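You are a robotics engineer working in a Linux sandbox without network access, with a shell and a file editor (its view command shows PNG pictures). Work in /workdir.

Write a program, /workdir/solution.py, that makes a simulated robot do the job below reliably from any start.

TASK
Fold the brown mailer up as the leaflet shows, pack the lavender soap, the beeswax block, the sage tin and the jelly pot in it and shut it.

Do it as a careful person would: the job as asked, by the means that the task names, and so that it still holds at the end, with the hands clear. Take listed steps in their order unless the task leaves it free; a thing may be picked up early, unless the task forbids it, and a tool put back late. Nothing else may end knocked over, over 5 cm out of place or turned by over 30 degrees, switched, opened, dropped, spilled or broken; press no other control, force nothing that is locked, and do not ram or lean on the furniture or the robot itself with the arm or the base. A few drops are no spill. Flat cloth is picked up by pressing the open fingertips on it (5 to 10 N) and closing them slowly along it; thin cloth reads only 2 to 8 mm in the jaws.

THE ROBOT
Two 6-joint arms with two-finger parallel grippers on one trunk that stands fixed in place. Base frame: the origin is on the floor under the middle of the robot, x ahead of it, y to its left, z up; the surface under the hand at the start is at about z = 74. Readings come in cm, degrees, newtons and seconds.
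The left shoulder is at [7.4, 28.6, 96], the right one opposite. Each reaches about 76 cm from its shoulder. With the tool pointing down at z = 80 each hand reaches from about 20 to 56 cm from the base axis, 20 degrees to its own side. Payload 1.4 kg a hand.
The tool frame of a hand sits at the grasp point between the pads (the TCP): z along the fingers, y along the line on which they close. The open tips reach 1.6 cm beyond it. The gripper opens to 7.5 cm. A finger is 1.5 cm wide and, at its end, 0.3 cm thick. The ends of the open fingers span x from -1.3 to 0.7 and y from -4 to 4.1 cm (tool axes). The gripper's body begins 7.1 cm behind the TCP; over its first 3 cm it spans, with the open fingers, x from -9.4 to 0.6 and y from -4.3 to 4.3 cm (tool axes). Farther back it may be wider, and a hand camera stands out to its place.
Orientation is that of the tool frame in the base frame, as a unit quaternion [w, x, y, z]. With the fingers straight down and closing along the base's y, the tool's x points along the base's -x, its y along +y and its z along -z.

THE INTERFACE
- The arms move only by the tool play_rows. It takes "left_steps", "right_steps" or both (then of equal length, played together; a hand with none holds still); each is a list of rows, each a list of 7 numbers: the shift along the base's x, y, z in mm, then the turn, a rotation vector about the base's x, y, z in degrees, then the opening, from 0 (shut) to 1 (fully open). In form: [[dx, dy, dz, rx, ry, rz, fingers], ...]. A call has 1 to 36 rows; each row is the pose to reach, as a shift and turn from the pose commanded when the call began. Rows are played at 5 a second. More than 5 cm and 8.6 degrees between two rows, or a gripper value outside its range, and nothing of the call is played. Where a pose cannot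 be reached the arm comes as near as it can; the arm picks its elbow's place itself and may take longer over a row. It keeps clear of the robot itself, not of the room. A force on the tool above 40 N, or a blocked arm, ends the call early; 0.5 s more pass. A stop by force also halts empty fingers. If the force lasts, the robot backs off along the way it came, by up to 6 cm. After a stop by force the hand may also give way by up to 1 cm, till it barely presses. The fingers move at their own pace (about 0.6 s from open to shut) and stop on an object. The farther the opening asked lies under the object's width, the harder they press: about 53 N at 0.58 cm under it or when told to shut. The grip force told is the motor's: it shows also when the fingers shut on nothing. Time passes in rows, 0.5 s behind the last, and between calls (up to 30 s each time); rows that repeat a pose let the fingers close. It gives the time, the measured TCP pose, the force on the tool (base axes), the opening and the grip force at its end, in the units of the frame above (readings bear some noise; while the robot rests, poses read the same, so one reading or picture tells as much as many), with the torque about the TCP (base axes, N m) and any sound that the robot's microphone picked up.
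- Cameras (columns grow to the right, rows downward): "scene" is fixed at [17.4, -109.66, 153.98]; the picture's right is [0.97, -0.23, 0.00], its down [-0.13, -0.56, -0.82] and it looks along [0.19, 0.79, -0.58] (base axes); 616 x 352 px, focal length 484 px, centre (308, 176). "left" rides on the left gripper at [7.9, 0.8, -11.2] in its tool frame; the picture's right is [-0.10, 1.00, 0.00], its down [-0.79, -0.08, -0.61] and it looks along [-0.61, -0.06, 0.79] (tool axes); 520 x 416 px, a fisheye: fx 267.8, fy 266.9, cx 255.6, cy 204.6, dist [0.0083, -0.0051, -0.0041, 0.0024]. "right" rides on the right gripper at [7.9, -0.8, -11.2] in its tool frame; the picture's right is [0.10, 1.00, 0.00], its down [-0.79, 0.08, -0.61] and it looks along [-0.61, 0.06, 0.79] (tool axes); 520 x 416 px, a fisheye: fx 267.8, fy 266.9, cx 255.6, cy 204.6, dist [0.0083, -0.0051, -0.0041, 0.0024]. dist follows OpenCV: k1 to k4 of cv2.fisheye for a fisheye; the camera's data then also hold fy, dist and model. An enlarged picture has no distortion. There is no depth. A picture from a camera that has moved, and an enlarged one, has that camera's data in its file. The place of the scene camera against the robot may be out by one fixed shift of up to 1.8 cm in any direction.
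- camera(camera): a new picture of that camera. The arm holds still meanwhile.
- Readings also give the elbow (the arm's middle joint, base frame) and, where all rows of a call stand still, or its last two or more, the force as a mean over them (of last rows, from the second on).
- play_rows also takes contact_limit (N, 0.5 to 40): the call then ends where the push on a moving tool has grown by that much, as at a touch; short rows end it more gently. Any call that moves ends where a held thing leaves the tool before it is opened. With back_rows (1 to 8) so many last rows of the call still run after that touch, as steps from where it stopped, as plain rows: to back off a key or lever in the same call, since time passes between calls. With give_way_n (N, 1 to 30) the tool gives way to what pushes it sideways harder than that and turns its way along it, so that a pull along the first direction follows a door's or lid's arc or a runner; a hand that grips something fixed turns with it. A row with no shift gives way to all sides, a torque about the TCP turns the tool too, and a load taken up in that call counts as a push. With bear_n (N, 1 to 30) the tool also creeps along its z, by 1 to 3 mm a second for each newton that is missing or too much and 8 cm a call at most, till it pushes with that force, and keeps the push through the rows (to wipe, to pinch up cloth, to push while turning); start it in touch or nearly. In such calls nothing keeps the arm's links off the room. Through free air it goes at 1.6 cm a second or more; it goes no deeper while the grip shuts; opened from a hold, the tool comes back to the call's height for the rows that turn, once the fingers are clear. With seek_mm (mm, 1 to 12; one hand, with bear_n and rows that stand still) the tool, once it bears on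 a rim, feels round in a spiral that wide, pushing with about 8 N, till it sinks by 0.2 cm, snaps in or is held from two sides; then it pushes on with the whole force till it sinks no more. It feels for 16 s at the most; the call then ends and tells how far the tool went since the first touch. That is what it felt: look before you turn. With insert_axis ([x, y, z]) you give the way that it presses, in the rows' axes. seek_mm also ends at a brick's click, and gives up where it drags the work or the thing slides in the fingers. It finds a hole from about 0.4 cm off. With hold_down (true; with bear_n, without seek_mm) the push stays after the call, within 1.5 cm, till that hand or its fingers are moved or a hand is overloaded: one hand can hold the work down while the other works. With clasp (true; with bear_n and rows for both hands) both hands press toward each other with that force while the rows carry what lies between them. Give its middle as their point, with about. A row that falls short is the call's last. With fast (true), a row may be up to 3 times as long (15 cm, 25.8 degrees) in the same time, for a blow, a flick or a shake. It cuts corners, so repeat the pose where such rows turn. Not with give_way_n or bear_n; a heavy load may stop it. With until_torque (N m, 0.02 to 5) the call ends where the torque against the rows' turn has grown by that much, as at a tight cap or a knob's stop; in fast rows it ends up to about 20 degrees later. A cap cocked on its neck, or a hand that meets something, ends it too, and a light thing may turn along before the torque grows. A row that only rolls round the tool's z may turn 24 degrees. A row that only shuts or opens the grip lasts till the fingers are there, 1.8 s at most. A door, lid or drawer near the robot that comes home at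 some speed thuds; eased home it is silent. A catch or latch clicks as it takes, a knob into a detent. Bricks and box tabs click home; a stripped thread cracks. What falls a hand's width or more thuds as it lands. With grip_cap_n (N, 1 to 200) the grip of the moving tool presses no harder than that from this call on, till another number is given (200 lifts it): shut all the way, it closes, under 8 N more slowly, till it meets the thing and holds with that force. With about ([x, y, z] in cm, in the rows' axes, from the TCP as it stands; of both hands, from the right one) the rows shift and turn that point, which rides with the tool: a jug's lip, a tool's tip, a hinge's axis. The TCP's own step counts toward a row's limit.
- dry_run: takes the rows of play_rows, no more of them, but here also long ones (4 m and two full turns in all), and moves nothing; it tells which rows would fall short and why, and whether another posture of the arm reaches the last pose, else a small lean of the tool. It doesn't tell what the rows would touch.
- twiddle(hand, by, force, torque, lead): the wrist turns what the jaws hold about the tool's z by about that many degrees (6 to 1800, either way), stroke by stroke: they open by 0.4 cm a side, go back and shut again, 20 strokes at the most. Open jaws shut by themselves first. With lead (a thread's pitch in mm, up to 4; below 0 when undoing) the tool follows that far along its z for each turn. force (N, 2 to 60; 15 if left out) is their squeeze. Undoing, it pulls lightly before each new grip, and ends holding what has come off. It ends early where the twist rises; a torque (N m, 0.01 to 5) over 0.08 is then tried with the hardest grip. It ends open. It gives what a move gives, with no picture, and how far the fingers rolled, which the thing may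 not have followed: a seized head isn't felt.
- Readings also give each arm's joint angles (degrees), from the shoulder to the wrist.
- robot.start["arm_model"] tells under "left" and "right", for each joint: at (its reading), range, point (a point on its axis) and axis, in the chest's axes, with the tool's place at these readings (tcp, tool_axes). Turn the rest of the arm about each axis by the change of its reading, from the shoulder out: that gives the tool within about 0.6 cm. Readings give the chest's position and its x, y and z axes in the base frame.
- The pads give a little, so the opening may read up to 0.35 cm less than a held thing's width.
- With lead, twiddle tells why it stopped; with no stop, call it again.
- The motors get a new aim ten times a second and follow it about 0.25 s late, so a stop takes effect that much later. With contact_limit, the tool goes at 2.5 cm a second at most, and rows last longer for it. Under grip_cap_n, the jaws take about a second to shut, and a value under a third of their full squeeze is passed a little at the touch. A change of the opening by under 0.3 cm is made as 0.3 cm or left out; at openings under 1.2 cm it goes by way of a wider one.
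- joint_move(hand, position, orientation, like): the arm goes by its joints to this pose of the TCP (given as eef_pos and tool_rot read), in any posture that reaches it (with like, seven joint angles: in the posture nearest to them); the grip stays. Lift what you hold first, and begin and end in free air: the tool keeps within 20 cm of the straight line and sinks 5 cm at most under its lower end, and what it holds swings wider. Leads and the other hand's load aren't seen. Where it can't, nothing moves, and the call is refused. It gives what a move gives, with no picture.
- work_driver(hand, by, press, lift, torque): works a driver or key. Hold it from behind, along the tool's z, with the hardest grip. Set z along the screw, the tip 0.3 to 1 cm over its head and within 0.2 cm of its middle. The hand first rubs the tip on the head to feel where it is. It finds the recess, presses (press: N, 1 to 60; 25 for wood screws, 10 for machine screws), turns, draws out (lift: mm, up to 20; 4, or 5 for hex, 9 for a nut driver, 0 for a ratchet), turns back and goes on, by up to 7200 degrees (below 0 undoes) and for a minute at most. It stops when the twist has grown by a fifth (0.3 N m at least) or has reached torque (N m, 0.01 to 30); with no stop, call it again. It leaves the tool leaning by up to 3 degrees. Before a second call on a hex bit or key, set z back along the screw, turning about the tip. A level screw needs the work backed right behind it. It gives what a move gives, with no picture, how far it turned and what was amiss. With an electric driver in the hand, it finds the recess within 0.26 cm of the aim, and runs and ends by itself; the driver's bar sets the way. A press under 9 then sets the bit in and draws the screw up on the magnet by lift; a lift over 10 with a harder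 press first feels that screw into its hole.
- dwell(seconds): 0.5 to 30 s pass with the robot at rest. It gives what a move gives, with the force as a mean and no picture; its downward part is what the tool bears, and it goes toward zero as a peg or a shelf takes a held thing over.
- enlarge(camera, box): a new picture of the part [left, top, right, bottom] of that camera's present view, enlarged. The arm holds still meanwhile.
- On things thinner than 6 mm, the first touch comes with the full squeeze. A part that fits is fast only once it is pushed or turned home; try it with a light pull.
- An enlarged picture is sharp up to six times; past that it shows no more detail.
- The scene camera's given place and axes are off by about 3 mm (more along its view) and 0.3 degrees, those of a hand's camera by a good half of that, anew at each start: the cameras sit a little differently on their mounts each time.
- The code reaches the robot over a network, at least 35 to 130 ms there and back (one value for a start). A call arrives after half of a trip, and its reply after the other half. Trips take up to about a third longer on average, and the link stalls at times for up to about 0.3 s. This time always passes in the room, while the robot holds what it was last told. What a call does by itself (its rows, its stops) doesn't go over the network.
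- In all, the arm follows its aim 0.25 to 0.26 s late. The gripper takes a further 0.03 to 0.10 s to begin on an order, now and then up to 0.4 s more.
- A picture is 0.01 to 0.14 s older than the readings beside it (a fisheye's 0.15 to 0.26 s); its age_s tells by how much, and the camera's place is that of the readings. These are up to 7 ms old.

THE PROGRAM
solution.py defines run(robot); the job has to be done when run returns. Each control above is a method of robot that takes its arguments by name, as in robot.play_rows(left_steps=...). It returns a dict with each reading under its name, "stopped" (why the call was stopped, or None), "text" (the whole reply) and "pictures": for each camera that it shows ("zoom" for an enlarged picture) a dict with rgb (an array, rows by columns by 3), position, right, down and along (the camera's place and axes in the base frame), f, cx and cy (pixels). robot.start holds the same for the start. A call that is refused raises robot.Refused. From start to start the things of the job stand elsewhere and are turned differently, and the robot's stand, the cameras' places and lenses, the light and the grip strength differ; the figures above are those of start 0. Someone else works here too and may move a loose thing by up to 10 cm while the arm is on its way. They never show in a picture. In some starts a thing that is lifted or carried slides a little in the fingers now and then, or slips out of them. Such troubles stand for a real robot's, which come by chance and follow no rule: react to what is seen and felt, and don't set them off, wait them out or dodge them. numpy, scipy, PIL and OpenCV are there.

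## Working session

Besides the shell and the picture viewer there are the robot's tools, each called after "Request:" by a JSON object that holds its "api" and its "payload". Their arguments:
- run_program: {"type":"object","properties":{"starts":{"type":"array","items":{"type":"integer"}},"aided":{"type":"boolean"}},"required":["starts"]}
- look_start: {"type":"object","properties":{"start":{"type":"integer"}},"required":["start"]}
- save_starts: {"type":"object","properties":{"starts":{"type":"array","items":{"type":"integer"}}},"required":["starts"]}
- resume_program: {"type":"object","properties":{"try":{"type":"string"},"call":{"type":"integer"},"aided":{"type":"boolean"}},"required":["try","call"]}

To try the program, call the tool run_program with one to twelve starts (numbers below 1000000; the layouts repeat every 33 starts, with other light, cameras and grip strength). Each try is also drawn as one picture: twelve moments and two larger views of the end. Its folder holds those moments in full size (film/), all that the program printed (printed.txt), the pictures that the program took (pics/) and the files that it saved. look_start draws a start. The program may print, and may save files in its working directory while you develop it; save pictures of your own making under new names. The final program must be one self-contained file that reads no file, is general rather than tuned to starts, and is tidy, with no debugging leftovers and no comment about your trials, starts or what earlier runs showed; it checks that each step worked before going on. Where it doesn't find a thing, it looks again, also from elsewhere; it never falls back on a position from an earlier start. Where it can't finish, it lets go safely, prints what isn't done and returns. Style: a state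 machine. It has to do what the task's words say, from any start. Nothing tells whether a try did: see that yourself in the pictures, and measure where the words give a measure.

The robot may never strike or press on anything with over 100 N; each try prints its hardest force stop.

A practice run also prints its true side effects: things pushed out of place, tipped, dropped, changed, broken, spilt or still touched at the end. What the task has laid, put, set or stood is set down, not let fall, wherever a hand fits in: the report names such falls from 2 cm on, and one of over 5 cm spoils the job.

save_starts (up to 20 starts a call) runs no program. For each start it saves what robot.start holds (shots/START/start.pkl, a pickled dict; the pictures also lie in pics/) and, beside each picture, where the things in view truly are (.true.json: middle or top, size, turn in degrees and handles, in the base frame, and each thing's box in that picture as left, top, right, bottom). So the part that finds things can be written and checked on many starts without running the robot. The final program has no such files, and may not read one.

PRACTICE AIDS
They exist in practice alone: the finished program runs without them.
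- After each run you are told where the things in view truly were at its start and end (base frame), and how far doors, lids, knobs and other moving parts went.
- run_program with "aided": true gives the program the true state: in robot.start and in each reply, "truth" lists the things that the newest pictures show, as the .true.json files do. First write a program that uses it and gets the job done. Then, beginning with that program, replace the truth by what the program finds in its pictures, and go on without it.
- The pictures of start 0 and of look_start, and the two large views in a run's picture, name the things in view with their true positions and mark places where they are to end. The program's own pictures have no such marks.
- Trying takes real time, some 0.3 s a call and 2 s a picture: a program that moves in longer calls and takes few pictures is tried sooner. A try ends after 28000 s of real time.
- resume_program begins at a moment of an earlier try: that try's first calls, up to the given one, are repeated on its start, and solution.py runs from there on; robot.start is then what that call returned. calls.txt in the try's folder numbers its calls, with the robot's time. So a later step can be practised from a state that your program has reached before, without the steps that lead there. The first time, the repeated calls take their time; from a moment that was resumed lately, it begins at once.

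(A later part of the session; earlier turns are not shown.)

```bash
cd /workdir/dev && cat src/l_job.py
```

```text
# ---------------------------------------------------------------- the job

HALF_UP = 55
TRIES = dict(survey=9, turn=6, clear=12, back_wall=16, front_wall=9, ears=12, side_walls=22, wings=10, pack=16, tuck=4, shut=9)


def wing_touch(side, holds):
    return Touch(side, 'wing' + SUFFIX[side], (19.8, 11.4 * SIGN[side]), holds, sidelong=True)


class Job(Packer):
    """The states of the job. Each does one step towards its goal, measures what came of it and names the next state."""

    def __init__(self, robot):
        super().__init__(robot)
        self.overview, self.roles, self.parked = [], {}, {}
        self.nudges = []

    def look_round(self, points):
        return [self.overlook(side, (x, y * SIGN[side], TABLE), 36) for x, y in points for side in SIDES]

    def find_goods(self):
        for points in (SURVEY, WIDER_SURVEY):
            if any(thing.pose is None for thing in self.things):
                self.let_go()
                self.locate_goods(self.look_round(points))
                for thing in self.things:
                    # The tray's shade hides colours: what slipped out above the tray and is not beside it lies inside.
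                    thing.pose = thing.fallen if thing.pose is None else thing.pose
                self.mind()
        missing = [thing.name for thing in self.things if thing.pose is None]
        if missing:
            raise Trouble('not found: ' + ', '.join(missing))

    def gauge(self, side, name):
        """Measures a fold that was just bent."""
        self.glance(side)
        angle = self.inspect(side, name)
        self.most[name] = ELASTIC + angle / KEPT if angle > 3 else 0.0

    def crease(self, name, touches, to, dwell, **options):
        """Folds a crease far over so that it stays, each time a little farther."""
        side = self.bend(name, touches, to + min(4 * self.attempts[name], 10), dwell, **options)
        self.attempts[name] += 1
        for ear in NAMES:
            if ear.startswith(name + 'ear'):
                self.belief.expect(ear, -6, 12)
        return side

    def wall_touches(self, wall, sides):
        """The ways to push a wall inwards while the mailer is held at its side. The lid bends if it is pushed hard far from its crease."""
        holds = [(side, self.side_spots(OTHER[side])) for side in sides]
        if wall == 'back':
            places = (('lid', 17), ('lid', 19.5)) if self.belief.angles[wall] < HALF_UP else (('lid', 14.7), ('back', 11.2))
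            return [Touch(side, panel, (u, 8.2 * SIGN[side]), spots, sidelong=True) for panel, u in places for side, spots in holds]
        return [Touch(side, 'front', (-10.35, (5.5 if spots is FLOOR_SPOTS else -3) * SIGN[side]), spots) for side, spots in holds]

    def keep_on_bench(self, shift=2.0, degrees=7, bench=BENCH):
        """Takes the mailer to the bench if it lies farther off than this."""
        with contextlib.suppress(NoRoom):
            for slack in (1, 1.3, 1.6):
                if np.greater(gap(self.belief.box, bench), (slack * shift, slack * degrees)).any():
                    self.haul(bench)

    def survey(self):
        shots = self.look_round(SURVEY)
        if not self.locate_mailer(shots[:2], 20, 180) and not self.locate_mailer(shots + self.look_round(WIDER_SURVEY), 20, 180):
            raise Trouble('not found: the mailer')
        if not self.overview:
            self.far_end = self.mailer()[:, 0].max()
        self.overview, self.things = shots, make_things()
        self.locate_goods(shots)
        self.mind()
        self.find_goods()
        return 'turn' if abs(yaw_of(self.belief.box)) > 38 else 'clear'

    def turn(self):
        """Turns a blank that lies crosswise till its lid points away from the robot."""
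        yaw = yaw_of(self.belief.box)
        self.swivel(np.sign(yaw) * max(abs(yaw) - 100, 5))
        return 'survey'

    def hindrances(self, role, side, things):
        """What it costs a hand to pry the back wall off the table or to push it on, and which of these goods are in its way."""
        def cost(goods):
            self.mind(only=goods)
            if role == 'pry':
                return max(self.plan_flick(side, ['backear' + SUFFIX[side]], *EAR_FLICK).cost, self.plan_pry(side).cost)
            return self.plan_push(wing_touch(side, []), 'back', stages(16, 110, 30), 4).cost + 0.15 * (side != self.roles['pry'])

        free = cost([])
        things = [thing for thing in things if cost([thing]) > free + 0.3]
        self.mind()
        return free + 0.2 * len(things), things

    def elbow_room(self, place):
        """How far a place is from the way of the mailer to the bench, and from the hands there."""
        stops = [blend(self.belief.box, FAR_BENCH, s) for s in np.linspace(0, 1, 7)] + [BENCH]
        swept = [apply(inverse(stop), place) for stop in stops]
        room = [beyond(point, -half, half) + 3.5 - i / 2 for i, point in enumerate(swept) for half in np.array([(12.5, 15.3), (6.3, 23.2)])]
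        return min(room + [beyond(point, *corners) for point in swept[-2:] for corners in (((-2, -25), (5, 25)), ((-16, -18), (13, 18)))])

    def parking_places(self, thing, count=5):
        """Places (mailer frame) on the bare table that are out of the way."""
        s, places = np.sign(thing.pose[1, 3] - self.belief.box[1, 3]), []
        others = [other.pose[:3, 3] for other in self.things if other is not thing and other.pose is not None] + [0 * Z]
        for place in np.array([(x, y * s, TABLE) for x in range(27, 61, 3) for y in range(30, 55, 3)]):
            ring = place + np.vstack([circle(5), circle(12)])
            bare = np.max([sample(view.bare, view.project(apply(inverse(camera), ring))[None])[0] for view, camera in map(self.sight, self.overview)], axis=0)
            near = min(beyond(apply(inverse(self.belief.box), place) * (1, SIGN[side], 1), (4, 10), (27, 29)) for side in self.roles.values())
            if bare.mean() > 0.9 and cdist([place], others).min() > 9.5 and self.elbow_room(place) > 6 and near > 4:
                places.append(place)
        if not places:
            raise NoRoom(f'there is no free place for the {thing.name}')
        places.sort(key=lambda place: np.hypot(place[0] - 42, place[1] - 33 * s) + 0.3 * np.linalg.norm(place - thing.pose[:3, 3]))
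        return [inverse(self.belief.box) @ flat_pose(x, y, np.degrees(np.arctan2(y - 30 * s, x - 6))) for x, y, _ in places[:count]]

    def in_the_way(self):
        """Shares the first steps out between the hands; gives the goods that have to be set aside."""
        loose = [thing for thing in self.things if thing.pose is not self.parked.get(thing.name)]
        blocking = [thing for thing in loose if self.elbow_room(thing.pose[:3, 3]) < 5]
        for role in ('pry', 'push'):
            plans = {side: self.hindrances(role, side, [thing for thing in loose if thing not in blocking])
                     for side in SIDES if self.roles.get(role, side) == side}
            self.roles[role] = min(plans, key=lambda side: plans[side][0])
            blocking += plans[self.roles[role]][1]
        return blocking

    def clear(self):
        """Sets aside the goods that lie where the mailer or the hands must go."""
        if not self.carried:
            self.find_goods()
            thing = max(self.in_the_way(), key=lambda thing: abs(thing.pose[1, 3]), default=None)
            if not thing:
                return 'back_wall'
            try:
                self.take_up(thing, self.parking_places(thing))
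            except NoRoom:
                self.parked[thing.name] = thing.pose
                self.mind()
                return 'clear'
        thing = self.carried
        self.set_down(self.parking_places(thing))
        self.parked[thing.name] = thing.pose
        return 'clear'

    def stands(self, wall):
        """Whether a wall stands upright enough; a little less will do after each attempt."""
        return self.belief.angles[wall] > 86 - 2.5 * self.attempts[wall]

    def back_wall(self):
        back = self.belief.angles['back']
        side = self.roles['pry' if back < 12 else 'push']
        ear = 'backear' + SUFFIX[side]
        if back < 12 and self.belief.angles[ear] < 6:
            self.flick(side, [ear], *EAR_FLICK)
            self.gauge(side, ear)
            return 'back_wall'
        if back < 12:
            self.pry(side)
        elif back < 30:
            self.bend('back', [wing_touch(side, FLOOR_SPOTS)], 85, 5, off=4, force=28)
            self.attempts['back'] = 0
        elif not self.stands('back'):
            push, to, dwell = (self.bend, 126, 5) if back < HALF_UP else (self.crease, 146, 60)
            try:
                side = push('back', self.wall_touches('back', (side, OTHER[side])), to, dwell, off=3, force=28)
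            except NoRoom:
                self.haul(blend(self.belief.box, BENCH, 0.45))
                return 'back_wall'
        else:
            return 'front_wall'
        self.belief.loosen([ear, 'wing' + SUFFIX[side]], 6)
        self.belief.loosen(['lid'], 3)
        self.gauge(side, 'back')
        return 'back_wall'

    def front_wall(self):
        if self.belief.angles['front'] < HALF_UP - 4 * self.attempts['scoop']:
            self.keep_on_bench(1.7, 7, FAR_BENCH)
            side = min(SIDES, key=lambda side: self.plan_drape(side)[0].cost + 0.3 * (side == self.roles['push']))
            self.scoop_front(side)
        elif not self.stands('front'):
            self.keep_on_bench()
            side = self.crease('front', self.wall_touches('front', self.free_first()), 149, 60, force=28)
        else:
            return 'ears'
        self.gauge(side, 'front')
        return 'front_wall'

    def ears(self):
        self.keep_on_bench()
        for side, (wall, u) in itertools.product(self.free_first(), (('front', -8.4), ('back', 8.6))):
            ear = wall + 'ear' + SUFFIX[side]
            if self.belief.doubts[ear] > 4:
                self.inspect(self.free_first()[0], ear)
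            if self.belief.angles[ear] < 76:
                flared = 5.7 * np.sin(np.radians(max(self.belief.doubts[ear] - self.belief.angles[ear], 0)))
                self.crease(ear, [Touch(side, ear, (u, 13.5 * SIGN[side]), FLOOR_SPOTS)], 148, 15, off=1.6 + flared, force=24)
                self.belief.loosen([wall], 6)
                self.gauge(side, ear)
                return 'ears'
        return 'side_walls'

    def steepest(self, wall):
        """The greatest angle of a wall at which a side flap gets past it, and past the wing of the lid."""
        return 90.5 - 0.45 * self.belief.angles['lid'] if wall == 'back' and not self.locked else 180

    def askew(self, wall):
        count = self.nudges.count(wall)
        return count < 3 and not min(85 - count, self.steepest(wall) - 5) < self.belief.angles[wall] < self.steepest(wall)

    def nudge(self, wall, sides):
        """Sets a wall upright. It stays where it is put, up to the angle that it was creased for."""
        self.nudges.append(wall)
        touches, limit = self.wall_touches(wall, sides), self.steepest(wall)
        if self.belief.angles[wall] > limit:
            touches = [Touch(side, 'lid', (15, 3 * SIGN[side]), self.side_spots(OTHER[side])) for side in sides]
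        slack = max(rest_of(self.most[wall]), self.belief.angles[wall]) < limit
        side = self.bend(wall, touches, 98 if slack else limit - 3, force=26)
        self.glance(side)
        self.inspect(side, wall)

    def side_walls(self):
        sides = [side for side in self.free_first() if side not in self.locked]
        if not sides:
            return 'wings'
        angles = self.belief.angles
        side = max(sides, key=lambda side: angles['outer' + SUFFIX[side]] > 22)
        outer = 'outer' + SUFFIX[side]
        askew = [wall for wall in WALLS if self.askew(wall)]
        if angles[outer] < 22:
            self.flick(side, flap_of(side), *FLAP_FLICK)
            self.gauge(side, outer)
        elif askew:
            self.nudge(askew[0], (side, OTHER[side]))
        else:
            self.nudges.clear()
            clicks = self.clicks
            self.roll(side)
            if self.clicks > clicks or not self.sprang_open(side):
                self.press_home(side)
            if self.clicks > clicks:
                self.locked.add(side)
                self.belief.fix(wall_of(side) + list(WALLS) * (len(self.locked) - 1), 90)
        return 'side_walls'

    def wings(self):
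        if max(self.belief.angles['wingL'], self.belief.angles['wingR']) < 40:
            self.keep_on_bench(1.2, 4)
        for side in self.free_first():
            wing = 'wing' + SUFFIX[side]
            if self.belief.angles[wing] < 40:
                self.turn_wing(side)
            elif self.belief.angles[wing] < 80:
                side = self.crease(wing, [Touch(hand, wing, (18.6, 12.8 * SIGN[side]), FLOOR_SPOTS) for hand in (side, OTHER[side])], 142, 15)
            else:
                continue
            self.belief.loosen(['lid'], 3)
            self.gauge(side, wing)
            return 'wings'
        return 'pack'

    def packed(self, thing):
        return thing.pose is not None and over_floor(apply(inverse(self.belief.box), thing.pose[:3, 3]))

    def towards_slot(self, step, thing):
        """A thing goes straight to its place in the tray, or by way of one where it can be grasped better."""
        try:
            step([slot_of(thing)])
        except NoRoom:
            step(self.parking_places(thing))

    def pack(self):
        if not self.carried:
            self.find_goods()
            loose = [thing for thing in self.things if not self.packed(thing)]
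            if not loose:
                return 'tuck'
            try:
                self.towards_slot(partial(self.take_up, loose[0]), loose[0])
            except NoRoom:
                self.draw_near(loose[0])
                return 'pack'
        self.towards_slot(self.set_down, self.carried)
        return 'pack'

    def tuck(self):
        if self.belief.angles['tuck'] > 35:
            return 'shut'
        self.keep_on_bench(1.5, 6)
        self.gauge(self.turn_tuck(), 'tuck')
        return 'tuck'

    def shut(self):
        lid = self.belief.angles['lid']
        if lid > max(88.5 - 2 * self.attempts['lid'], 85):
            return 'done'
        if lid > 66:
            self.attempts['lid'] += 1
            side = self.press_lid()
        elif lid > 18:
            side = self.reopen()
        else:
            self.keep_on_bench(1.5, 6)
            side = self.shut_lid()
        if self.inspect(side, 'lid') < 66:
            self.inspect(side, 'tuck')
        return 'shut'

    def put_back(self):
        if self.carried:
            self.set_down(self.parking_places(self.carried))

    def loosen_hands(self):
        """Stops pushing, lets go of the mailer and draws both hands clear; what is carried stays in the fingers."""
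        self.holder = None
        for side in sorted(SIDES, key=lambda side: -self.arms[side].push[2]):
            if side != self.carrier:
                self.anchor(side)
                if self.arms[side].width > 0.1 and (side in self.busy or not self.arms[side].grip):
                    self.grip(side, min(self.arms[side].width + 2.5, OPEN), grip_cap_n=200)
                T, tip = self.meant(side), self.tip(side)
                inside = beyond(tip, -FLOOR_HALF, FLOOR_HALF) < 1 and tip[2] < 8 and T[2, 2] < -0.6
                self.reach_for(side, shifted(T, (11 - tip[2]) * Z) if inside else shifted(drawn_back(T, 7), Z))
        self.busy &= {self.carrier}
        for side in SIDES:
            self.retire(side)

    def recover(self):
        if self.carried:
            self.check_grip()
        self.loosen_hands()
        if self.overview:
            self.belief.loosen(self.working, 35)
            self.doubt()
            shots = [self.overlook(side, self.belief.box[:3, 3], 36, 25) for side in SIDES if side != self.carrier]
            if not any(self.locate_mailer(shots, *reach) for reach in ((0, 0), (10, 30), (20, 180))):
                raise Trouble('not found: the mailer')

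    def work(self):
        state, tries, upsets = 'survey', dict.fromkeys(TRIES, 0), 0
        while state != 'done' and tries[state] < TRIES[state] and upsets < 5:
            try:
                if upsets:
                    self.recover()
                tries[state], upsets = tries[state] + 1, 0
                state = getattr(self, state)()
            except (Trouble, self.robot.Refused) as trouble:
                print(f'{state}: {trouble}')
                upsets += 1
        for step in (self.put_back, self.loosen_hands):
            with contextlib.suppress(Trouble, self.robot.Refused):
                step()
        if state != 'done':
            print('Not done:', ', '.join(list(TRIES)[list(TRIES).index(state):]))


def run(robot):
    Job(robot).work()
```

```bash
cd /workdir/dev && sed -n 285,463p src/j_fold.py
```

```text
            self.belief.expect(name, angle, spread)
        return self.inspect(side, outer) < 75

    def press(self, side, spot, force, dwell=0):
        poses = touching(np.array(spot), -Z, UPRIGHT)
        course = self.plan_rigid(side, [Station(shifted(poses, 3 * Z), dislike=3 * (1 + poses[:, 2, 2])), Station(poses, push=-force * Z, spare=['lid'] * (dwell > 0))],
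                                 others=self.balls(OTHER[side]))
        above, down = course.ways
        self.approach(course)
        self.go({side: [down.T, down]}, speed=0.7, hold=2)
        if dwell:
            self.robot.dwell(seconds=dwell)
        self.go({side: [down.T, above]})

    def press_home(self, side):
        """Presses on the top of a rolled wall."""
        for name in flap_of(side):
            self.belief.expect(name, 90, 2.5)
        self.press(side, (0.7, 9.35 * SIGN[side], RIM + 0.1), 19)

    # the lid

    def turn_wing(self, side, to=120):
        """Pinches a wing of the lid and turns it in."""
        s, wing = SIGN[side], 'wing' + SUFFIX[side]
        first = self.belief.angles[wing]
        steps = [{wing: a} for a in stages(first, to, 30)[1:]] + [{wing: 0.6 * to}]
        course = self.prepare([(partial(self.plan_twist, side, wing, [(20.3, 12.4 * s)], s * np.arange(220, 280, 10), steps),
                                self.side_spots(OTHER[side]))])
        self.seize(course)
        self.twist(course, [{wing: a} for a in stages(first, to, 12)])
        self.robot.dwell(seconds=5)
        self.twist(course, [{wing: a} for a in stages(to, 0.6 * to, 12)])
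        self.release(side)
        self.belief.expect(wing, self.creased(wing, to), 9)
        self.belief.nudged(0.3, 1)

    def plan_tuck(self, side, to):
        lid = 80 - self.belief.angles['back']
        steps = [{'lid': lid, 'tuck': a} for a in (to / 3, to * 2 / 3, to)] + [{'tuck': 0.55 * to}]
        course = self.plan_twist(side, 'tuck', [(27.6, 5.0 * SIGN[side])], SIGN[side] * np.arange(180, 260, 10), steps)
        course.lid, course.to = lid, to
        return course

    def turn_tuck(self):
        """Pinches the tuck flap and turns it towards the tray; gives the hand that did."""
        course = self.prepare([(partial(self.plan_tuck, side, to), self.side_spots(OTHER[side])) for to in (90, 80) for side in self.free_first()])
        first, lid, to = self.belief.angles, course.lid, course.to
        self.seize(course)
        self.twist(course, [{'lid': first['lid'] + min(2 * s, 1) * (lid - first['lid']), 'tuck': first['tuck'] + s * (to - first['tuck'])}
                            for s in np.linspace(0, 1, 8)])
        self.robot.dwell(seconds=15)
        self.twist(course, [{'lid': lid, 'tuck': 0.8 * to}, {'tuck': 0.55 * to}])
        self.release(course.side)
        self.belief.expect('tuck', self.creased('tuck', to, True), 6)
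        self.belief.loosen(['lid'], 3)
        return course.side

    def plan_reopen(self, side):
        def station(lid, force=0.0, off=0.0):
            angles = {**self.belief.angles, 'lid': lid}
            edge = spot_on(angles, 'tuck', (29.85, 2 * SIGN[side]))[0]
            poses = touching(edge - off * X, X, UPRIGHT) @ pose(p=1.5 * Z)
            return Station(poses, 0, force * X, {'lid': lid}, ['tuck'], 4 * (UPRIGHT[:, 0, 2] - 0.55) ** 2 + UPRIGHT[:, 0, 0] ** 2)

        lid = self.belief.angles['lid']
        return self.plan_rigid(side, [station(lid, off=2.5)] + [station(a, 2.5) for a in stages(lid, -28, 15)] + [station(5, off=2.5)])

    def reopen(self):
        """Pushes a lid that hangs over the tray back by the edge of its tuck flap; gives the hand that did."""
        course = self.prepare([(partial(self.plan_reopen, side), self.side_spots(OTHER[side])) for side in self.free_first()])
        self.shove(course.side, course.ways[1:-1])
        self.robot.dwell(seconds=10)
        self.shove(course.side, course.ways[-1:])
        self.belief.expect('lid', 0, 9)
        return course.side

    def straddling(self, side, lid, tuck, gape=0.0, bite=BITE, narrowest=0.0):
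        """Open fingers across the ridge between lid and tuck flap: one at a point of the flap, the other gape cm above the lid."""
        folds = {'lid': lid, 'tuck': tuck}
        angles = {**self.belief.angles, **folds}
        low, (high, downwards) = apply(panel_poses(angles)['tuck'], bite), spot_on(angles, 'lid', (20.5, 0))
        levers = np.array([[lever(angles, crease, low, axis) for axis in (X, Z)] for crease in folds])
        push = np.linalg.solve(levers, [self.spring(crease, angle) for crease, angle in folds.items()]) @ (X, Z)
        if gape < 0.5:
            push = 2.6 * downwards + np.interp(lid, (35, 65), (4.5, 3)) * np.cross(downwards, Y)
        lean = max(lid + tuck / 2 - 92, np.interp(tuck, (50, 116), (20, 1)))
        width = np.clip(((low - high) @ downwards + gape) / (turn(Y, -lean)[:, 0] @ -downwards), narrowest, OPEN)
        poses = [pad(low + v * SIGN[side] * Y, turn(Y, -lean) @ turn(X, tilt * SIGN[side]) @ -Z, back * Y, X, width) for v, tilt, back in STRADDLES]
        return Station(poses, width, push, folds, ('lid', 'tuck'))

    def lid_pressing(self, side, lid, lean, width, force):
        folds = {'lid': lid, 'tuck': 180 - lid}
        high = spot_on({**self.belief.angles, **folds}, 'lid', (20.7, 0))[0]
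        poses = [pad(high + v * SIGN[side] * Y, turn(Y, -lean) @ turn(X, tilt * SIGN[side]) @ -Z, back * Y, -X, width) for v, tilt, back in STRADDLES]
        return Station(poses, width, -force * Z, folds, ('lid', 'tuck'))

    def plan_shut(self, side):
        lid, tuck = self.belief.angles['lid'], self.belief.angles['tuck']
        marks = [(lid + s ** 0.7 * (25 - lid), tuck + s * (112 - tuck), 1.5 - 0.9 * s ** 4) for s in np.linspace(0.2, 1, 5)]
        marks += [(a, 117, 0) for a in (29, 38, 46, 53, 59, 65, 71)]
        before = [self.straddling(side, lid, tuck, 1.5) for _ in range(2)]
        for station, off in zip(before, (4.0, 0.8)):
            station.poses, station.push = shifted(station.poses, off * Z), 0 * Z
        pressing = [self.lid_pressing(side, *mark) for mark in ((77, 14, 5.7, 5), (84, 0, 6.3, 6), (92, 0, 6.3, 9), (72, 0, 6.3, 0))]
        course = self.plan_rigid(side, before + [self.straddling(side, *mark) for mark in marks] + pressing)
        course.marks = marks
        return course

    def post_watcher(self, course):
        """The idle hand goes to where it sees the tuck flap from the front and the side."""
        side = OTHER[course.side]
        sight = unit([0.55, -0.65 * SIGN[side], -0.5])
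        station = Station(viewing(np.array([-3, 2 * SIGN[side], 11]), 29), dislike=8 * (1 - ATTITUDES @ SIGHT @ sight))
        self.approach(self.plan_rigid(side, [station], others=self.swept(course), cloud=self.wake(course)))

    def steer(self, course, lid, tuck, gape):
        """Moves the straddling hand, with the card where it lies on the fingers, towards these folds; the other hand sees what came of it."""
        side, poses = course.side, panel_poses(self.belief.angles)
        low, high = sorted(apply(self.here(side), [(0, s * self.arms[side].width / 2, TIP) for s in (-1, 1)]), key=lambda tip: tip[0])
        bite = np.clip(apply(inverse(poses['tuck']), low), (26.9, 0, -0.6), (28.9, 0, 0.6)) if course.touching else BITE
        if not gape:
            course.lead = poses['lid'][:3, 2] * (poses['lid'][:3, 2] @ course.lead)
            lid = min(lid, np.degrees(np.arccos((bite[0] - 24) / 12)))
            if course.touching == 2:
                gape = np.clip(-apply(inverse(poses['lid']), high)[2] - 0.1, -0.7, 0.4)
            course.touching = 2
        else:
            course.touching = 1
        # The wings may stop a flap that is folded under; closing the fingers further would then squeeze the ridge out of them.
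        narrowest = self.arms[side].grip * (self.belief.angles['tuck'] > 110)
        way = self.straddling(side, lid, tuck, gape, bite, narrowest).way(course.picks[0])
        self.shove(side, [Way(shifted(way.T, course.lead), way.grip, way.push)], speed=0.8)
        course.lead = np.clip(course.lead + 0.7 * (apply(way.T, TIP * Z) - self.tip(side)) * (1, 0, 1), -1.8, 1.8)
        self.belief.expect('lid', lid, 7)
        self.belief.expect('tuck', tuck, 9)
        self.belief.nudged(0.5, 1.5)
        self.digest(self.shoot(OTHER[side]))
        self.digest(self.shoot(side))

    def shut_lid(self):
        """One open hand folds the tuck flap under, leads it in behind the front wall and presses the lid home."""
        self.let_go()
        course = min((self.plan_shut(side) for side in SIDES), key=lambda course: course.cost)
        side = course.side
        self.post_watcher(course)
        self.belief.loosen(['lid', 'tuck'], 2)
        self.approach(course)
        planned, course = course, self.plan_shut(side)
        course.picks, course.lead, course.touching = planned.picks, 0 * Z, 0
        self.go({side: course.stations[1].way(course.picks[0])}, speed=1.2)
        self.settle([side], 0.25, 2)
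        self.busy.add(side)
        for lid, tuck, gape in course.marks:
            for _ in range(3):
                self.steer(course, lid, tuck, gape)
                if tuck < 110 or lid > 62 or self.belief.angles['tuck'] > 109:
                    break
            else:
                self.belief.expect('lid', 0.6 * self.belief.angles['lid'], 8)
                self.belief.expect('tuck', rest_of(tuck), 8)
                raise Trouble('the tuck flap does not fold under')
        *pressing, above = [station.way(course.picks[0]) for station in course.stations[-4:]]
        self.shove(side, pressing, speed=0.6)
        self.robot.dwell(seconds=30)
        home = self.tip(side)[2] < RIM + 0.8
        self.shove(side, [Way(pressing[-1].T), above], speed=0.6)
        self.reach_for(side, shifted(above.T, 9 * Z))
        self.busy.discard(side)
        self.belief.expect('tuck', *((90, 2) if home else (80, 15)))
        self.belief.expect('lid', *((90, 5) if home else (55, 20)))
        self.belief.nudged(1.0, 3)
        return side

    def press_lid(self):
        self.retire('right')
        self.press('left', (-2.5, 0, RIM), 12, 30)
        self.belief.expect('lid', 90, 5)
        return 'left'
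```

```bash
cd /workdir/dev && cat x_t.py x_r.py x_base.py | head -220; ls ../runs | tail -14; ls ../runs/102_start129
```

```text
import inspect, time
def describe(T):
    z = T[:3, 2]; return '(%d %d c%d)' % (np.degrees(np.arctan2(z[0], -z[2])), np.degrees(np.arctan2(z[1], -z[2])), yaw_of(T))
SEEN = {}
def changes(b):
    m, a = truth_of(b.robot.last); out = []
    if m:
        p = (*m['centre'][:2], m['yaw'] + 90, m['tilt'])
        if np.abs(np.subtract(p, SEEN.get('box', (0,) * 4)) * (1, 1, .2, .2)).max() > .25: SEEN['box'] = p; out.append('BOX %.1f %.1f %d t%d' % p)
    for k, v in a.items():
        if abs(v - SEEN.get(k, 0)) > 1.9: SEEN[k] = v; out.append('%s %d' % (k, round(v)))
    for t in b.robot.last.get('truth', []):
        if not t['name'].startswith('brown') and 'centre' in t:
            p = (*t['centre'], t.get('tilt', 0))
            if np.abs(np.subtract(p, SEEN.get(t['name'], (0,) * 4)) * (1, 1, 1, .1)).max() > .3:
                SEEN[t['name']] = p; out.append('%s %s t%d' % (t['name'].split()[1].upper(), apply(inverse(b.belief.box), t['centre']), p[3]))
    snd = [l[:90] for l in b.robot.last['text'].split('\n') if re.search('sound|heard|reach|would|click', l)]
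    return ' '.join(out + snd + ([str(b.robot.last['stopped'])[:90]] if b.robot.last['stopped'] else []))
def caller():
    return '<'.join('%s' % f.function for f in inspect.stack(0)[2:7] if f.function not in ('go', 'shove', 'move', 'w', 'bring', 'prepare', 'approach', '<lambda>', 'watch', 'dev_shove'))[:22]
def traced(cls, name, after):
    f = getattr(cls, name)
    def w(self, *a, **k):
        t = time.process_time(); r = f(self, *a, **k); after(self, r, time.process_time() - t, *a); return r
    setattr(cls, name, w)
def _move(b, r, t, paths):
    Bi = inverse(b.belief.box); s = ''
    for h in paths:
        if h == getattr(b, 'holder', None) and len(paths) > 1: continue
        p = apply(Bi @ b.tool(h), TIP * Z); s += ' %s%s lag%s F%s w%.1f' % (h[0], p, apply(Bi @ b.aimed(h), TIP * Z) - p, np.round(b.arms[h].force).astype(int), b.arms[h].width)
    say('#%d' % b.robot.n, caller() + re.sub(r' +', ' ', s).replace('[ ', '[').replace(' ]', ']'), '|', changes(b))
def _follow(b, r, t, side, *a):
    c = changes(b)
    if c or not r: say('#%d' % b.robot.n, 'TRAVEL', side, r, c)
def _plan(b, c, t, side, *a):
  if not re.search('plan_setting|overlook|prying', '<'.join(f.function for f in inspect.stack(0)[2:7])): say('   plan', caller(), side[0], '%.1f' % c.cost, '%.0fs' % t, describe(c.ways[0].T), describe(c.ways[-1].T), apply(c.ways[0].T, TIP * Z))
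def _route(b, r, t, side, *a):
    if r is None or t > 8: say('   route', side, r is not None, '%.0fs' % t)
traced(Body, 'move', _move); traced(Body, 'follow', _follow); traced(Planner, 'plan_rigid', _plan); traced(Planner, 'plan_supple', _plan); traced(Planner, 'route', _route)
def sync(b, spread=1.5):
    m, a = truth_of(b.robot.last)
    for k, v in a.items(): b.belief.expect(k, v, spread if abs(v) > 1 else .2)
def truth_box(b):
    m, a = truth_of(b.robot.last)
    if m:
        b.belief.box = flat_pose(m['centre'][0], m['centre'][1], m['yaw'] + 90)
        for i, s in ((36, .15), (37, .15), (41, .008)): b.belief.reset(i, s)
    sync(b)
_shove = Hands.shove
def dev_shove(self, side, path, speed=1.0):
    slow = globals().get('SLOW')
    if not slow: return _shove(self, side, path, speed)
    for way in path:
        _shove(self, side, [way], speed)
        if 'h' in slow: self.robot.camera(camera=side)
        if 'o' in slow: self.robot.camera(camera=OTHER[side])
        if 'LAST' in globals() and self.robot.n > int(LAST): raise Stop()
Hands.shove = dev_shove
import traceback
SHORT = lambda k: k.replace('frontear', 'fe').replace('backear', 'be').replace('outer', 'o').replace('inner', 'i').replace('wing', 'w').replace('top', 't')
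TRUE, TOLD = {}, {}
_add = Log.add
def add(s, name, kw, r):
    _add(s, name, kw, r)
    for t in r.get('truth', []): TRUE[t['name']] = t
Log.add = add
def summary(b):
    m, a = truth_of({'truth': list(TRUE.values())}); out = []; B = b.belief
    if m:
        p = (*m['centre'][:2], wrap(m['yaw'] + 90), m['tilt'])
        if np.abs(np.subtract(p, TOLD.get('box', (0,) * 4)) * (1, 1, .3, .3)).max() > .8: TOLD['box'] = p; out.append('BOX %.1f %.1f %d' % p[:3] + (' t%d' % p[3]) * (p[3] > 1))
        e = np.r_[B.box[:2, 3] - p[:2], wrap(yaw_of(B.box) - p[2])]
        if np.abs(e * (1, 1, .4)).max() > 1.5: out.append('boxerr%s' % e)
    for k, v in B.angles.items():
        t = a.get(k, v)
        if abs(t - TOLD.get(k, 0)) > 4 or abs(t - v) > 5: TOLD[k] = t; out.append('%s %d' % (SHORT(k), round(t)) + ('(b%d)' % round(v)) * int(abs(t - v) > 3))
    for g in b.things:
        t = TRUE.get(g.name); k = g.name.split()[1]
        if t and g.pose is not None:
            e = np.r_[g.pose[:2, 3] - t['centre'][:2], 0 if g.round else wrap(yaw_of(g.pose) - t['yaw'], 180) / 10]; p = (*t['centre'], t['tilt'] / 10, *e)
            if np.abs(np.subtract(p, TOLD.setdefault(k, (*p[:4], 0, 0, 0)))).max() > 2:
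                TOLD[k] = p; c = apply(inverse(flat_pose(*m['centre'][:2], m['yaw'] + 90)), t['centre']) if m else np.zeros(3) + 99
                out.append('%s %s' % (k.upper(), 'in%s' % c if abs(c[:2]).max() < 10 else np.array(t['centre'])) + (' t%d' % t['tilt']) * (t['tilt'] > 2) + (' err%s' % e) * int(np.abs(e).max() > 1.5))
    return re.sub(r' +', ' ', ' '.join(out)).replace('[ ', '[').replace(' ]', ']')
DID = []; FAILS = []; DONE = []
def noted(name):
    f = getattr(Job, name)
    def w(self, *a, **k):
        c = self.clicks; DID.append(name + ''.join(':' + (x[0] if x in SIDES else SHORT(x)) for x in a[:1] if isinstance(x, str))); r = f(self, *a, **k)
        if self.clicks > c: DID[-1] += '=%d' % (self.clicks - c)
        return r
    setattr(Job, name, w)
for _n in 'flick pry bend haul scoop_front roll press_home turn_wing turn_tuck shut_lid reopen press_lid'.split(): noted(_n)
class Stop(Exception): pass
STOP = globals().get('STOP')
def staged(name):
    f = getattr(Job, name)
    def w(self):
        if name != 'recover':
            self.state = name; save_state(self, str(self.robot.n))
            if name == STOP: raise Stop()
        n = self.robot.n; DID.clear()
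        try: r = f(self)
        except Exception as e:
            brief('#%d %s' % (n, name), *DID, '!! #%d' % self.robot.n, type(e).__name__[:3], str(e)[:110], '@', '<'.join([x.name for x in traceback.extract_tb(e.__traceback__) if x.name != 'w'][:0:-1]), '|', summary(self))
            FAILS.append(self.state)
            if FAILS.count(self.state) >= (5 if self.state in ('clear', 'pack') else 3) and isinstance(e, Trouble): raise Stop()
            raise
        if self.robot.n > n: brief('#%d %s' % (n, name), *DID, '|', summary(self)); DONE.append(tuple(DID))
        if DID and DONE[-3 - ('flick' in DID[0]):].count(tuple(DID)) >= 3 + ('flick' in DID[0]) + 2 * (name == 'back_wall' and 'bend' in DID[0]): raise Stop()
        if DID and (DONE.count(tuple(DID)) == 8 or sum(d[0] == DID[0] for d in DONE if d and d[0][:4] == 'roll') == 3): raise Stop()
        return r
    setattr(Job, name, w)
for _n in list(TRIES) + ['recover']: staged(_n)
def run(robot):
    t = time.time()
    if 'STATE' in globals() and robot.start.get('time', 9) > 2:
        b = resume(robot, Job); first = b.state; b.survey = lambda: first
        for x in b.robot.last.get('truth', []): TRUE[x['name']] = x
        summary(b)
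    else: b = Job(Log(robot))
    try: b.work()
    except Stop: pass
    brief('END #%d cpu %.0f real %.0f' % (b.robot.n, time.process_time(), time.time() - t))
import json, pickle
class Log:
    """dev wrapper: records every call"""
    def __init__(s, robot):
        s.r = robot; s.start = robot.start; s.Refused = robot.Refused; s.log = []; s.last = robot.start
        s.f = open('log.pkl', 'wb'); s.n = 0; s.add('start', {}, robot.start)
    def add(s, name, kw, r):
        pickle.dump(dict(n=s.n, name=name, kw=kw, r={k: v for k, v in r.items() if k != 'pictures'}), s.f); s.f.flush()
    def __getattr__(s, name):
        def call(**kw):
            r = getattr(s.r, name)(**kw); s.n += 1; s.add(name, kw, r); s.last = r
            return r
        return call

np.set_printoptions(precision=1, suppress=True, linewidth=200)
TN = {'front wall': 'front', 'back wall': 'back', 'lid': 'lid', 'tuck flap': 'tuck'}
for _s, _n in (('L', 'left'), ('R', 'right')):
    TN.update({_n + ' outer wall': 'outer' + _s, _n + ' wall top': 'top' + _s, _n + ' inner wall': 'inner' + _s, _n + ' front ear': 'frontear' + _s, _n + ' back ear': 'backear' + _s, _n + ' lid wing': 'wing' + _s})
def truth_of(r):
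    T = {t['name']: t for t in r.get('truth', [])}
    return T.get('brown mailer'), {TN[n[13:]]: t['now'] for n, t in T.items() if n[13:] in TN}
def tell(b, tag, *sides):
    m, a = truth_of(b.robot.last)
    s = ' '.join('%s %s>%s F%s w%.1f' % (h[0], apply(inverse(b.belief.box) @ b.tool(h), [0, 0, TIP]), apply(inverse(b.belief.box) @ b.aimed(h), [0, 0, TIP]), np.round(b.arms[h].force), b.arms[h].width) for h in sides)
    snd = [l for l in b.robot.last['text'].split('\n') if 'sound' in l or 'heard' in l]
    say('#%d' % b.robot.n, tag, s, '|', m and '%s %d %d' % (m['centre'], m['yaw'] + 90, m['tilt']), {k: round(v, 1) if abs(v) < 10 else round(v) for k, v in a.items() if abs(v) > 2}, b.robot.last['stopped'] or '', *snd)
def zoom(b, point=None, size=45):
    c = b.scene
    p = (b.belief.box[:3, 3] + [0, 0, 4] if point is None else apply(b.belief.box, point)) - c['position']; z = p @ c['along']
    u = c['cx'] + c['f'] * (p @ c['right']) / z; v = c['cy'] + c['f'] * (p @ c['down']) / z; w = max(52, c['f'] * size / z / 2)
    return b.robot.enlarge(camera='scene', box=[int(max(0, u - w)), int(max(0, v - w * .57)), int(min(616, u + w)), int(min(352, v + w * .57))])
def dev_start(robot):
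    b = Body(Log(robot)); b.scene = {k: v for k, v in robot.start['pictures']['scene'].items() if k != 'rgb'}; m, _ = truth_of(robot.start)
    b.belief.box = flat_pose(m['centre'][0], m['centre'][1], m['yaw'] + 90)
    for i, s in ((36, .5), (37, .5), (41, .01)): b.belief.reset(i, s)
    return b
def dump_obj(o):
    if isinstance(o, Thing): return ('THING', o.name, {k: v for k, v in o.__dict__.items() if k not in ('tint', 'edges', 'tinted', 'shell')})
    if isinstance(o, View): return ('OBJ', 'View', {k: v for k, v in o.__dict__.items() if k in ('height', 'width', 'f', 'centre', 'dist', 'read_pose')})
    if isinstance(o, (Belief, Chain, Arm)): return ('OBJ', type(o).__name__, {k: dump_obj(v) for k, v in o.__dict__.items()})
    if isinstance(o, dict): return {k: dump_obj(v) for k, v in o.items()}
    if isinstance(o, list): return [dump_obj(v) for v in o]
    return o
def load_obj(o):
    if isinstance(o, tuple) and len(o) == 3 and isinstance(o[0], str) and o[0] == 'THING':
        r = [t for t in make_things() if t.name == o[1]][0]; r.__dict__.update(o[2]); return r
    if isinstance(o, tuple) and len(o) == 3 and isinstance(o[0], str) and o[0] == 'OBJ':
        r = object.__new__(globals()[o[1]]); r.__dict__.update({k: load_obj(v) for k, v in o[2].items()}); return r
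    if isinstance(o, dict): return {k: load_obj(v) for k, v in o.items()}
    if isinstance(o, list): return [load_obj(v) for v in o]
    return o
def save_state(b, tag):
    d = {k: dump_obj(v) for k, v in b.__dict__.items() if k not in ('robot', 'reply', 'overview', 'survey')}
    pickle.dump((d, b.robot.n, {k: v for k, v in b.robot.last.items() if k != 'pictures'}), open('state_%s.pkl' % tag, 'wb'))
    say('STATE', tag, 'at call', b.robot.n)
def resume(robot, cls=None):
    import base64, zlib
    def unlike(x):
        d, n, last = x[0]; s = robot.start
        if 'left_joint angles' in s: return sum(np.linalg.norm(d['arms'][h][2]['read_pose'][:3, 3] - s[h + '_eef_pos']) for h in SIDES)
        return sum(np.linalg.norm((d['arms'][h][2]['read_pose'] @ d['mounts'][h])[:3, 3] - p['position']) for h, p in s['pictures'].items() if h in SIDES)
    (d, n, last), opts = min(((pickle.loads(zlib.decompress(base64.b64decode(s))), o) for s, o in STATE), key=unlike)
    globals().update(opts)
    b = object.__new__(cls or Body); b.__dict__.update({k: load_obj(v) for k, v in d.items()}); b.robot = Log(robot); b.robot.n = n; b.robot.last = last; b.reply = last; b.overview = [None]
    b.clicks = getattr(b, 'clicks', 0); b.pinches = getattr(b, 'pinches', False); b.attempts = Counter(b.attempts)
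    for a in b.arms.values(): a.adrift = getattr(a, 'adrift', True)
    return b
def say(*a):
    with open('say.txt', 'a') as f: print(*a, file=f)

def brief(*a):
    say(*a)
    with open('brief.txt', 'a') as f: print(*a, file=f)
_digest = Body.digest
def dev_digest(self, shot, *a):
    prior = self.belief; share = _digest(self, shot, *a)
    m, a = truth_of(self.robot.last); B = self.belief
    say('   #%d look %s %s' % (self.robot.n, shot['side'][0], share and round(share, 2)), B.box[:2, 3], '%.1f' % yaw_of(B.box), ' '.join('%s %.0f~%.0f(%s)' % (k, v, B.doubts[k], '%.0f' % a[k] if k in a else '?') for k, v in B.angles.items() if prior.doubts[k] > 2.6 or abs(v - a.get(k, v)) > 5))
    return share
Body.digest = dev_digest

_shoot = Body.shoot
def dev_shoot(self, side):
    import inspect
    shot = _shoot(self, side); pic = dict(self.robot.last['pictures'][side]); pic['rgb'] = cv2.imencode('.png', pic['rgb'])[1]
    pickle.dump(dict(belief=dump_obj(self.belief), shot={k: v for k, v in shot.items() if k != 'view'}, pic=pic, truth=self.robot.last.get('truth', []), things=dump_obj(getattr(self, 'things', [])),
                     by=[f.function for f in inspect.stack(0)[1:8]], tag=getattr(self, 'tag', '')), open('shot_%d.pkl' % self.robot.n, 'wb'))
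    return shot
Body.shoot = dev_shoot

def truth_things(b):
    for t in b.robot.last.get('truth', []):
        for g in b.things:
            if g.name == t['name']: g.pose = flat_pose(*t['centre'][:2], t['yaw'], t['centre'][2] - g.size[2] / 2)
101_start58
101_start91
102_start101
102_start104
102_start105
102_start109
102_start111
102_start113
102_start118
102_start121
102_start122
102_start124
102_start128
102_start129
brief.txt
calls.txt
film
film.png
log.pkl
pics
printed.txt
say.txt
shot_10.pkl
shot_101.pkl
shot_117.pkl
shot_119.pkl
shot_12.pkl
shot_125.pkl
shot_133.pkl
shot_139.pkl
shot_14.pkl
shot_141.pkl
shot_147.pkl
shot_156.pkl
shot_16.pkl
shot_162.pkl
shot_164.pkl
shot_170.pkl
shot_177.pkl
shot_180.pkl
shot_186.pkl
shot_194.pkl
shot_196.pkl
shot_200.pkl
shot_205.pkl
shot_219.pkl
shot_22.pkl
shot_225.pkl
shot_227.pkl
shot_229.pkl
shot_235.pkl
shot_243.pkl
shot_245.pkl
shot_250.pkl
shot_257.pkl
shot_265.pkl
shot_267.pkl
shot_269.pkl
shot_27.pkl
shot_276.pkl
shot_286.pkl
shot_292.pkl
shot_294.pkl
shot_296.pkl
shot_299.pkl
shot_305.pkl
shot_307.pkl
shot_309.pkl
shot_31.pkl
shot_314.pkl
shot_322.pkl
shot_328.pkl
shot_330.pkl
shot_335.pkl
shot_341.pkl
shot_343.pkl
shot_346.pkl
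shot_354.pkl
shot_364.pkl
shot_366.pkl
shot_372.pkl
shot_38.pkl
shot_382.pkl
shot_387.pkl
shot_389.pkl
shot_392.pkl
shot_4.pkl
shot_401.pkl
shot_406.pkl
shot_408.pkl
shot_413.pkl
shot_426.pkl
shot_43.pkl
shot_434.pkl
shot_441.pkl
shot_451.pkl
shot_453.pkl
shot_458.pkl
shot_468.pkl
shot_48.pkl
shot_482.pkl
shot_492.pkl
shot_502.pkl
shot_513.pkl
shot_515.pkl
shot_521.pkl
shot_527.pkl
shot_53.pkl
shot_533.pkl
shot_535.pkl
shot_537.pkl
shot_539.pkl
shot_541.pkl
shot_547.pkl
shot_558.pkl
shot_567.pkl
shot_569.pkl
shot_571.pkl
shot_577.pkl
shot_586.pkl
shot_592.pkl
shot_594.pkl
shot_60.pkl
shot_601.pkl
shot_606.pkl
shot_611.pkl
shot_626.pkl
shot_631.pkl
shot_636.pkl
shot_64.pkl
shot_650.pkl
shot_657.pkl
shot_663.pkl
shot_678.pkl
shot_684.pkl
shot_687.pkl
shot_7.pkl
shot_702.pkl
shot_71.pkl
shot_711.pkl
shot_722.pkl
shot_724.pkl
shot_728.pkl
shot_733.pkl
shot_737.pkl
shot_738.pkl
shot_740.pkl
shot_741.pkl
shot_743.pkl
shot_744.pkl
shot_746.pkl
shot_747.pkl
shot_749.pkl
shot_750.pkl
shot_752.pkl
shot_753.pkl
shot_755.pkl
shot_756.pkl
shot_758.pkl
shot_759.pkl
shot_761.pkl
shot_762.pkl
shot_764.pkl
shot_765.pkl
shot_767.pkl
shot_768.pkl
shot_773.pkl
shot_774.pkl
shot_780.pkl
shot_782.pkl
shot_80.pkl
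shot_82.pkl
shot_88.pkl
shot_98.pkl
solution.py
state_0.pkl
state_119.pkl
state_141.pkl
state_16.pkl
state_164.pkl
state_180.pkl
state_229.pkl
state_267.pkl
state_296.pkl
state_309.pkl
state_330.pkl
state_343.pkl
state_366.pkl
state_38.pkl
state_389.pkl
state_408.pkl
state_428.pkl
state_453.pkl
state_484.pkl
state_515.pkl
state_541.pkl
state_571.pkl
state_594.pkl
state_60.pkl
state_620.pkl
state_644.pkl
state_672.pkl
state_696.pkl
state_724.pkl
state_782.pkl
state_82.pkl
```

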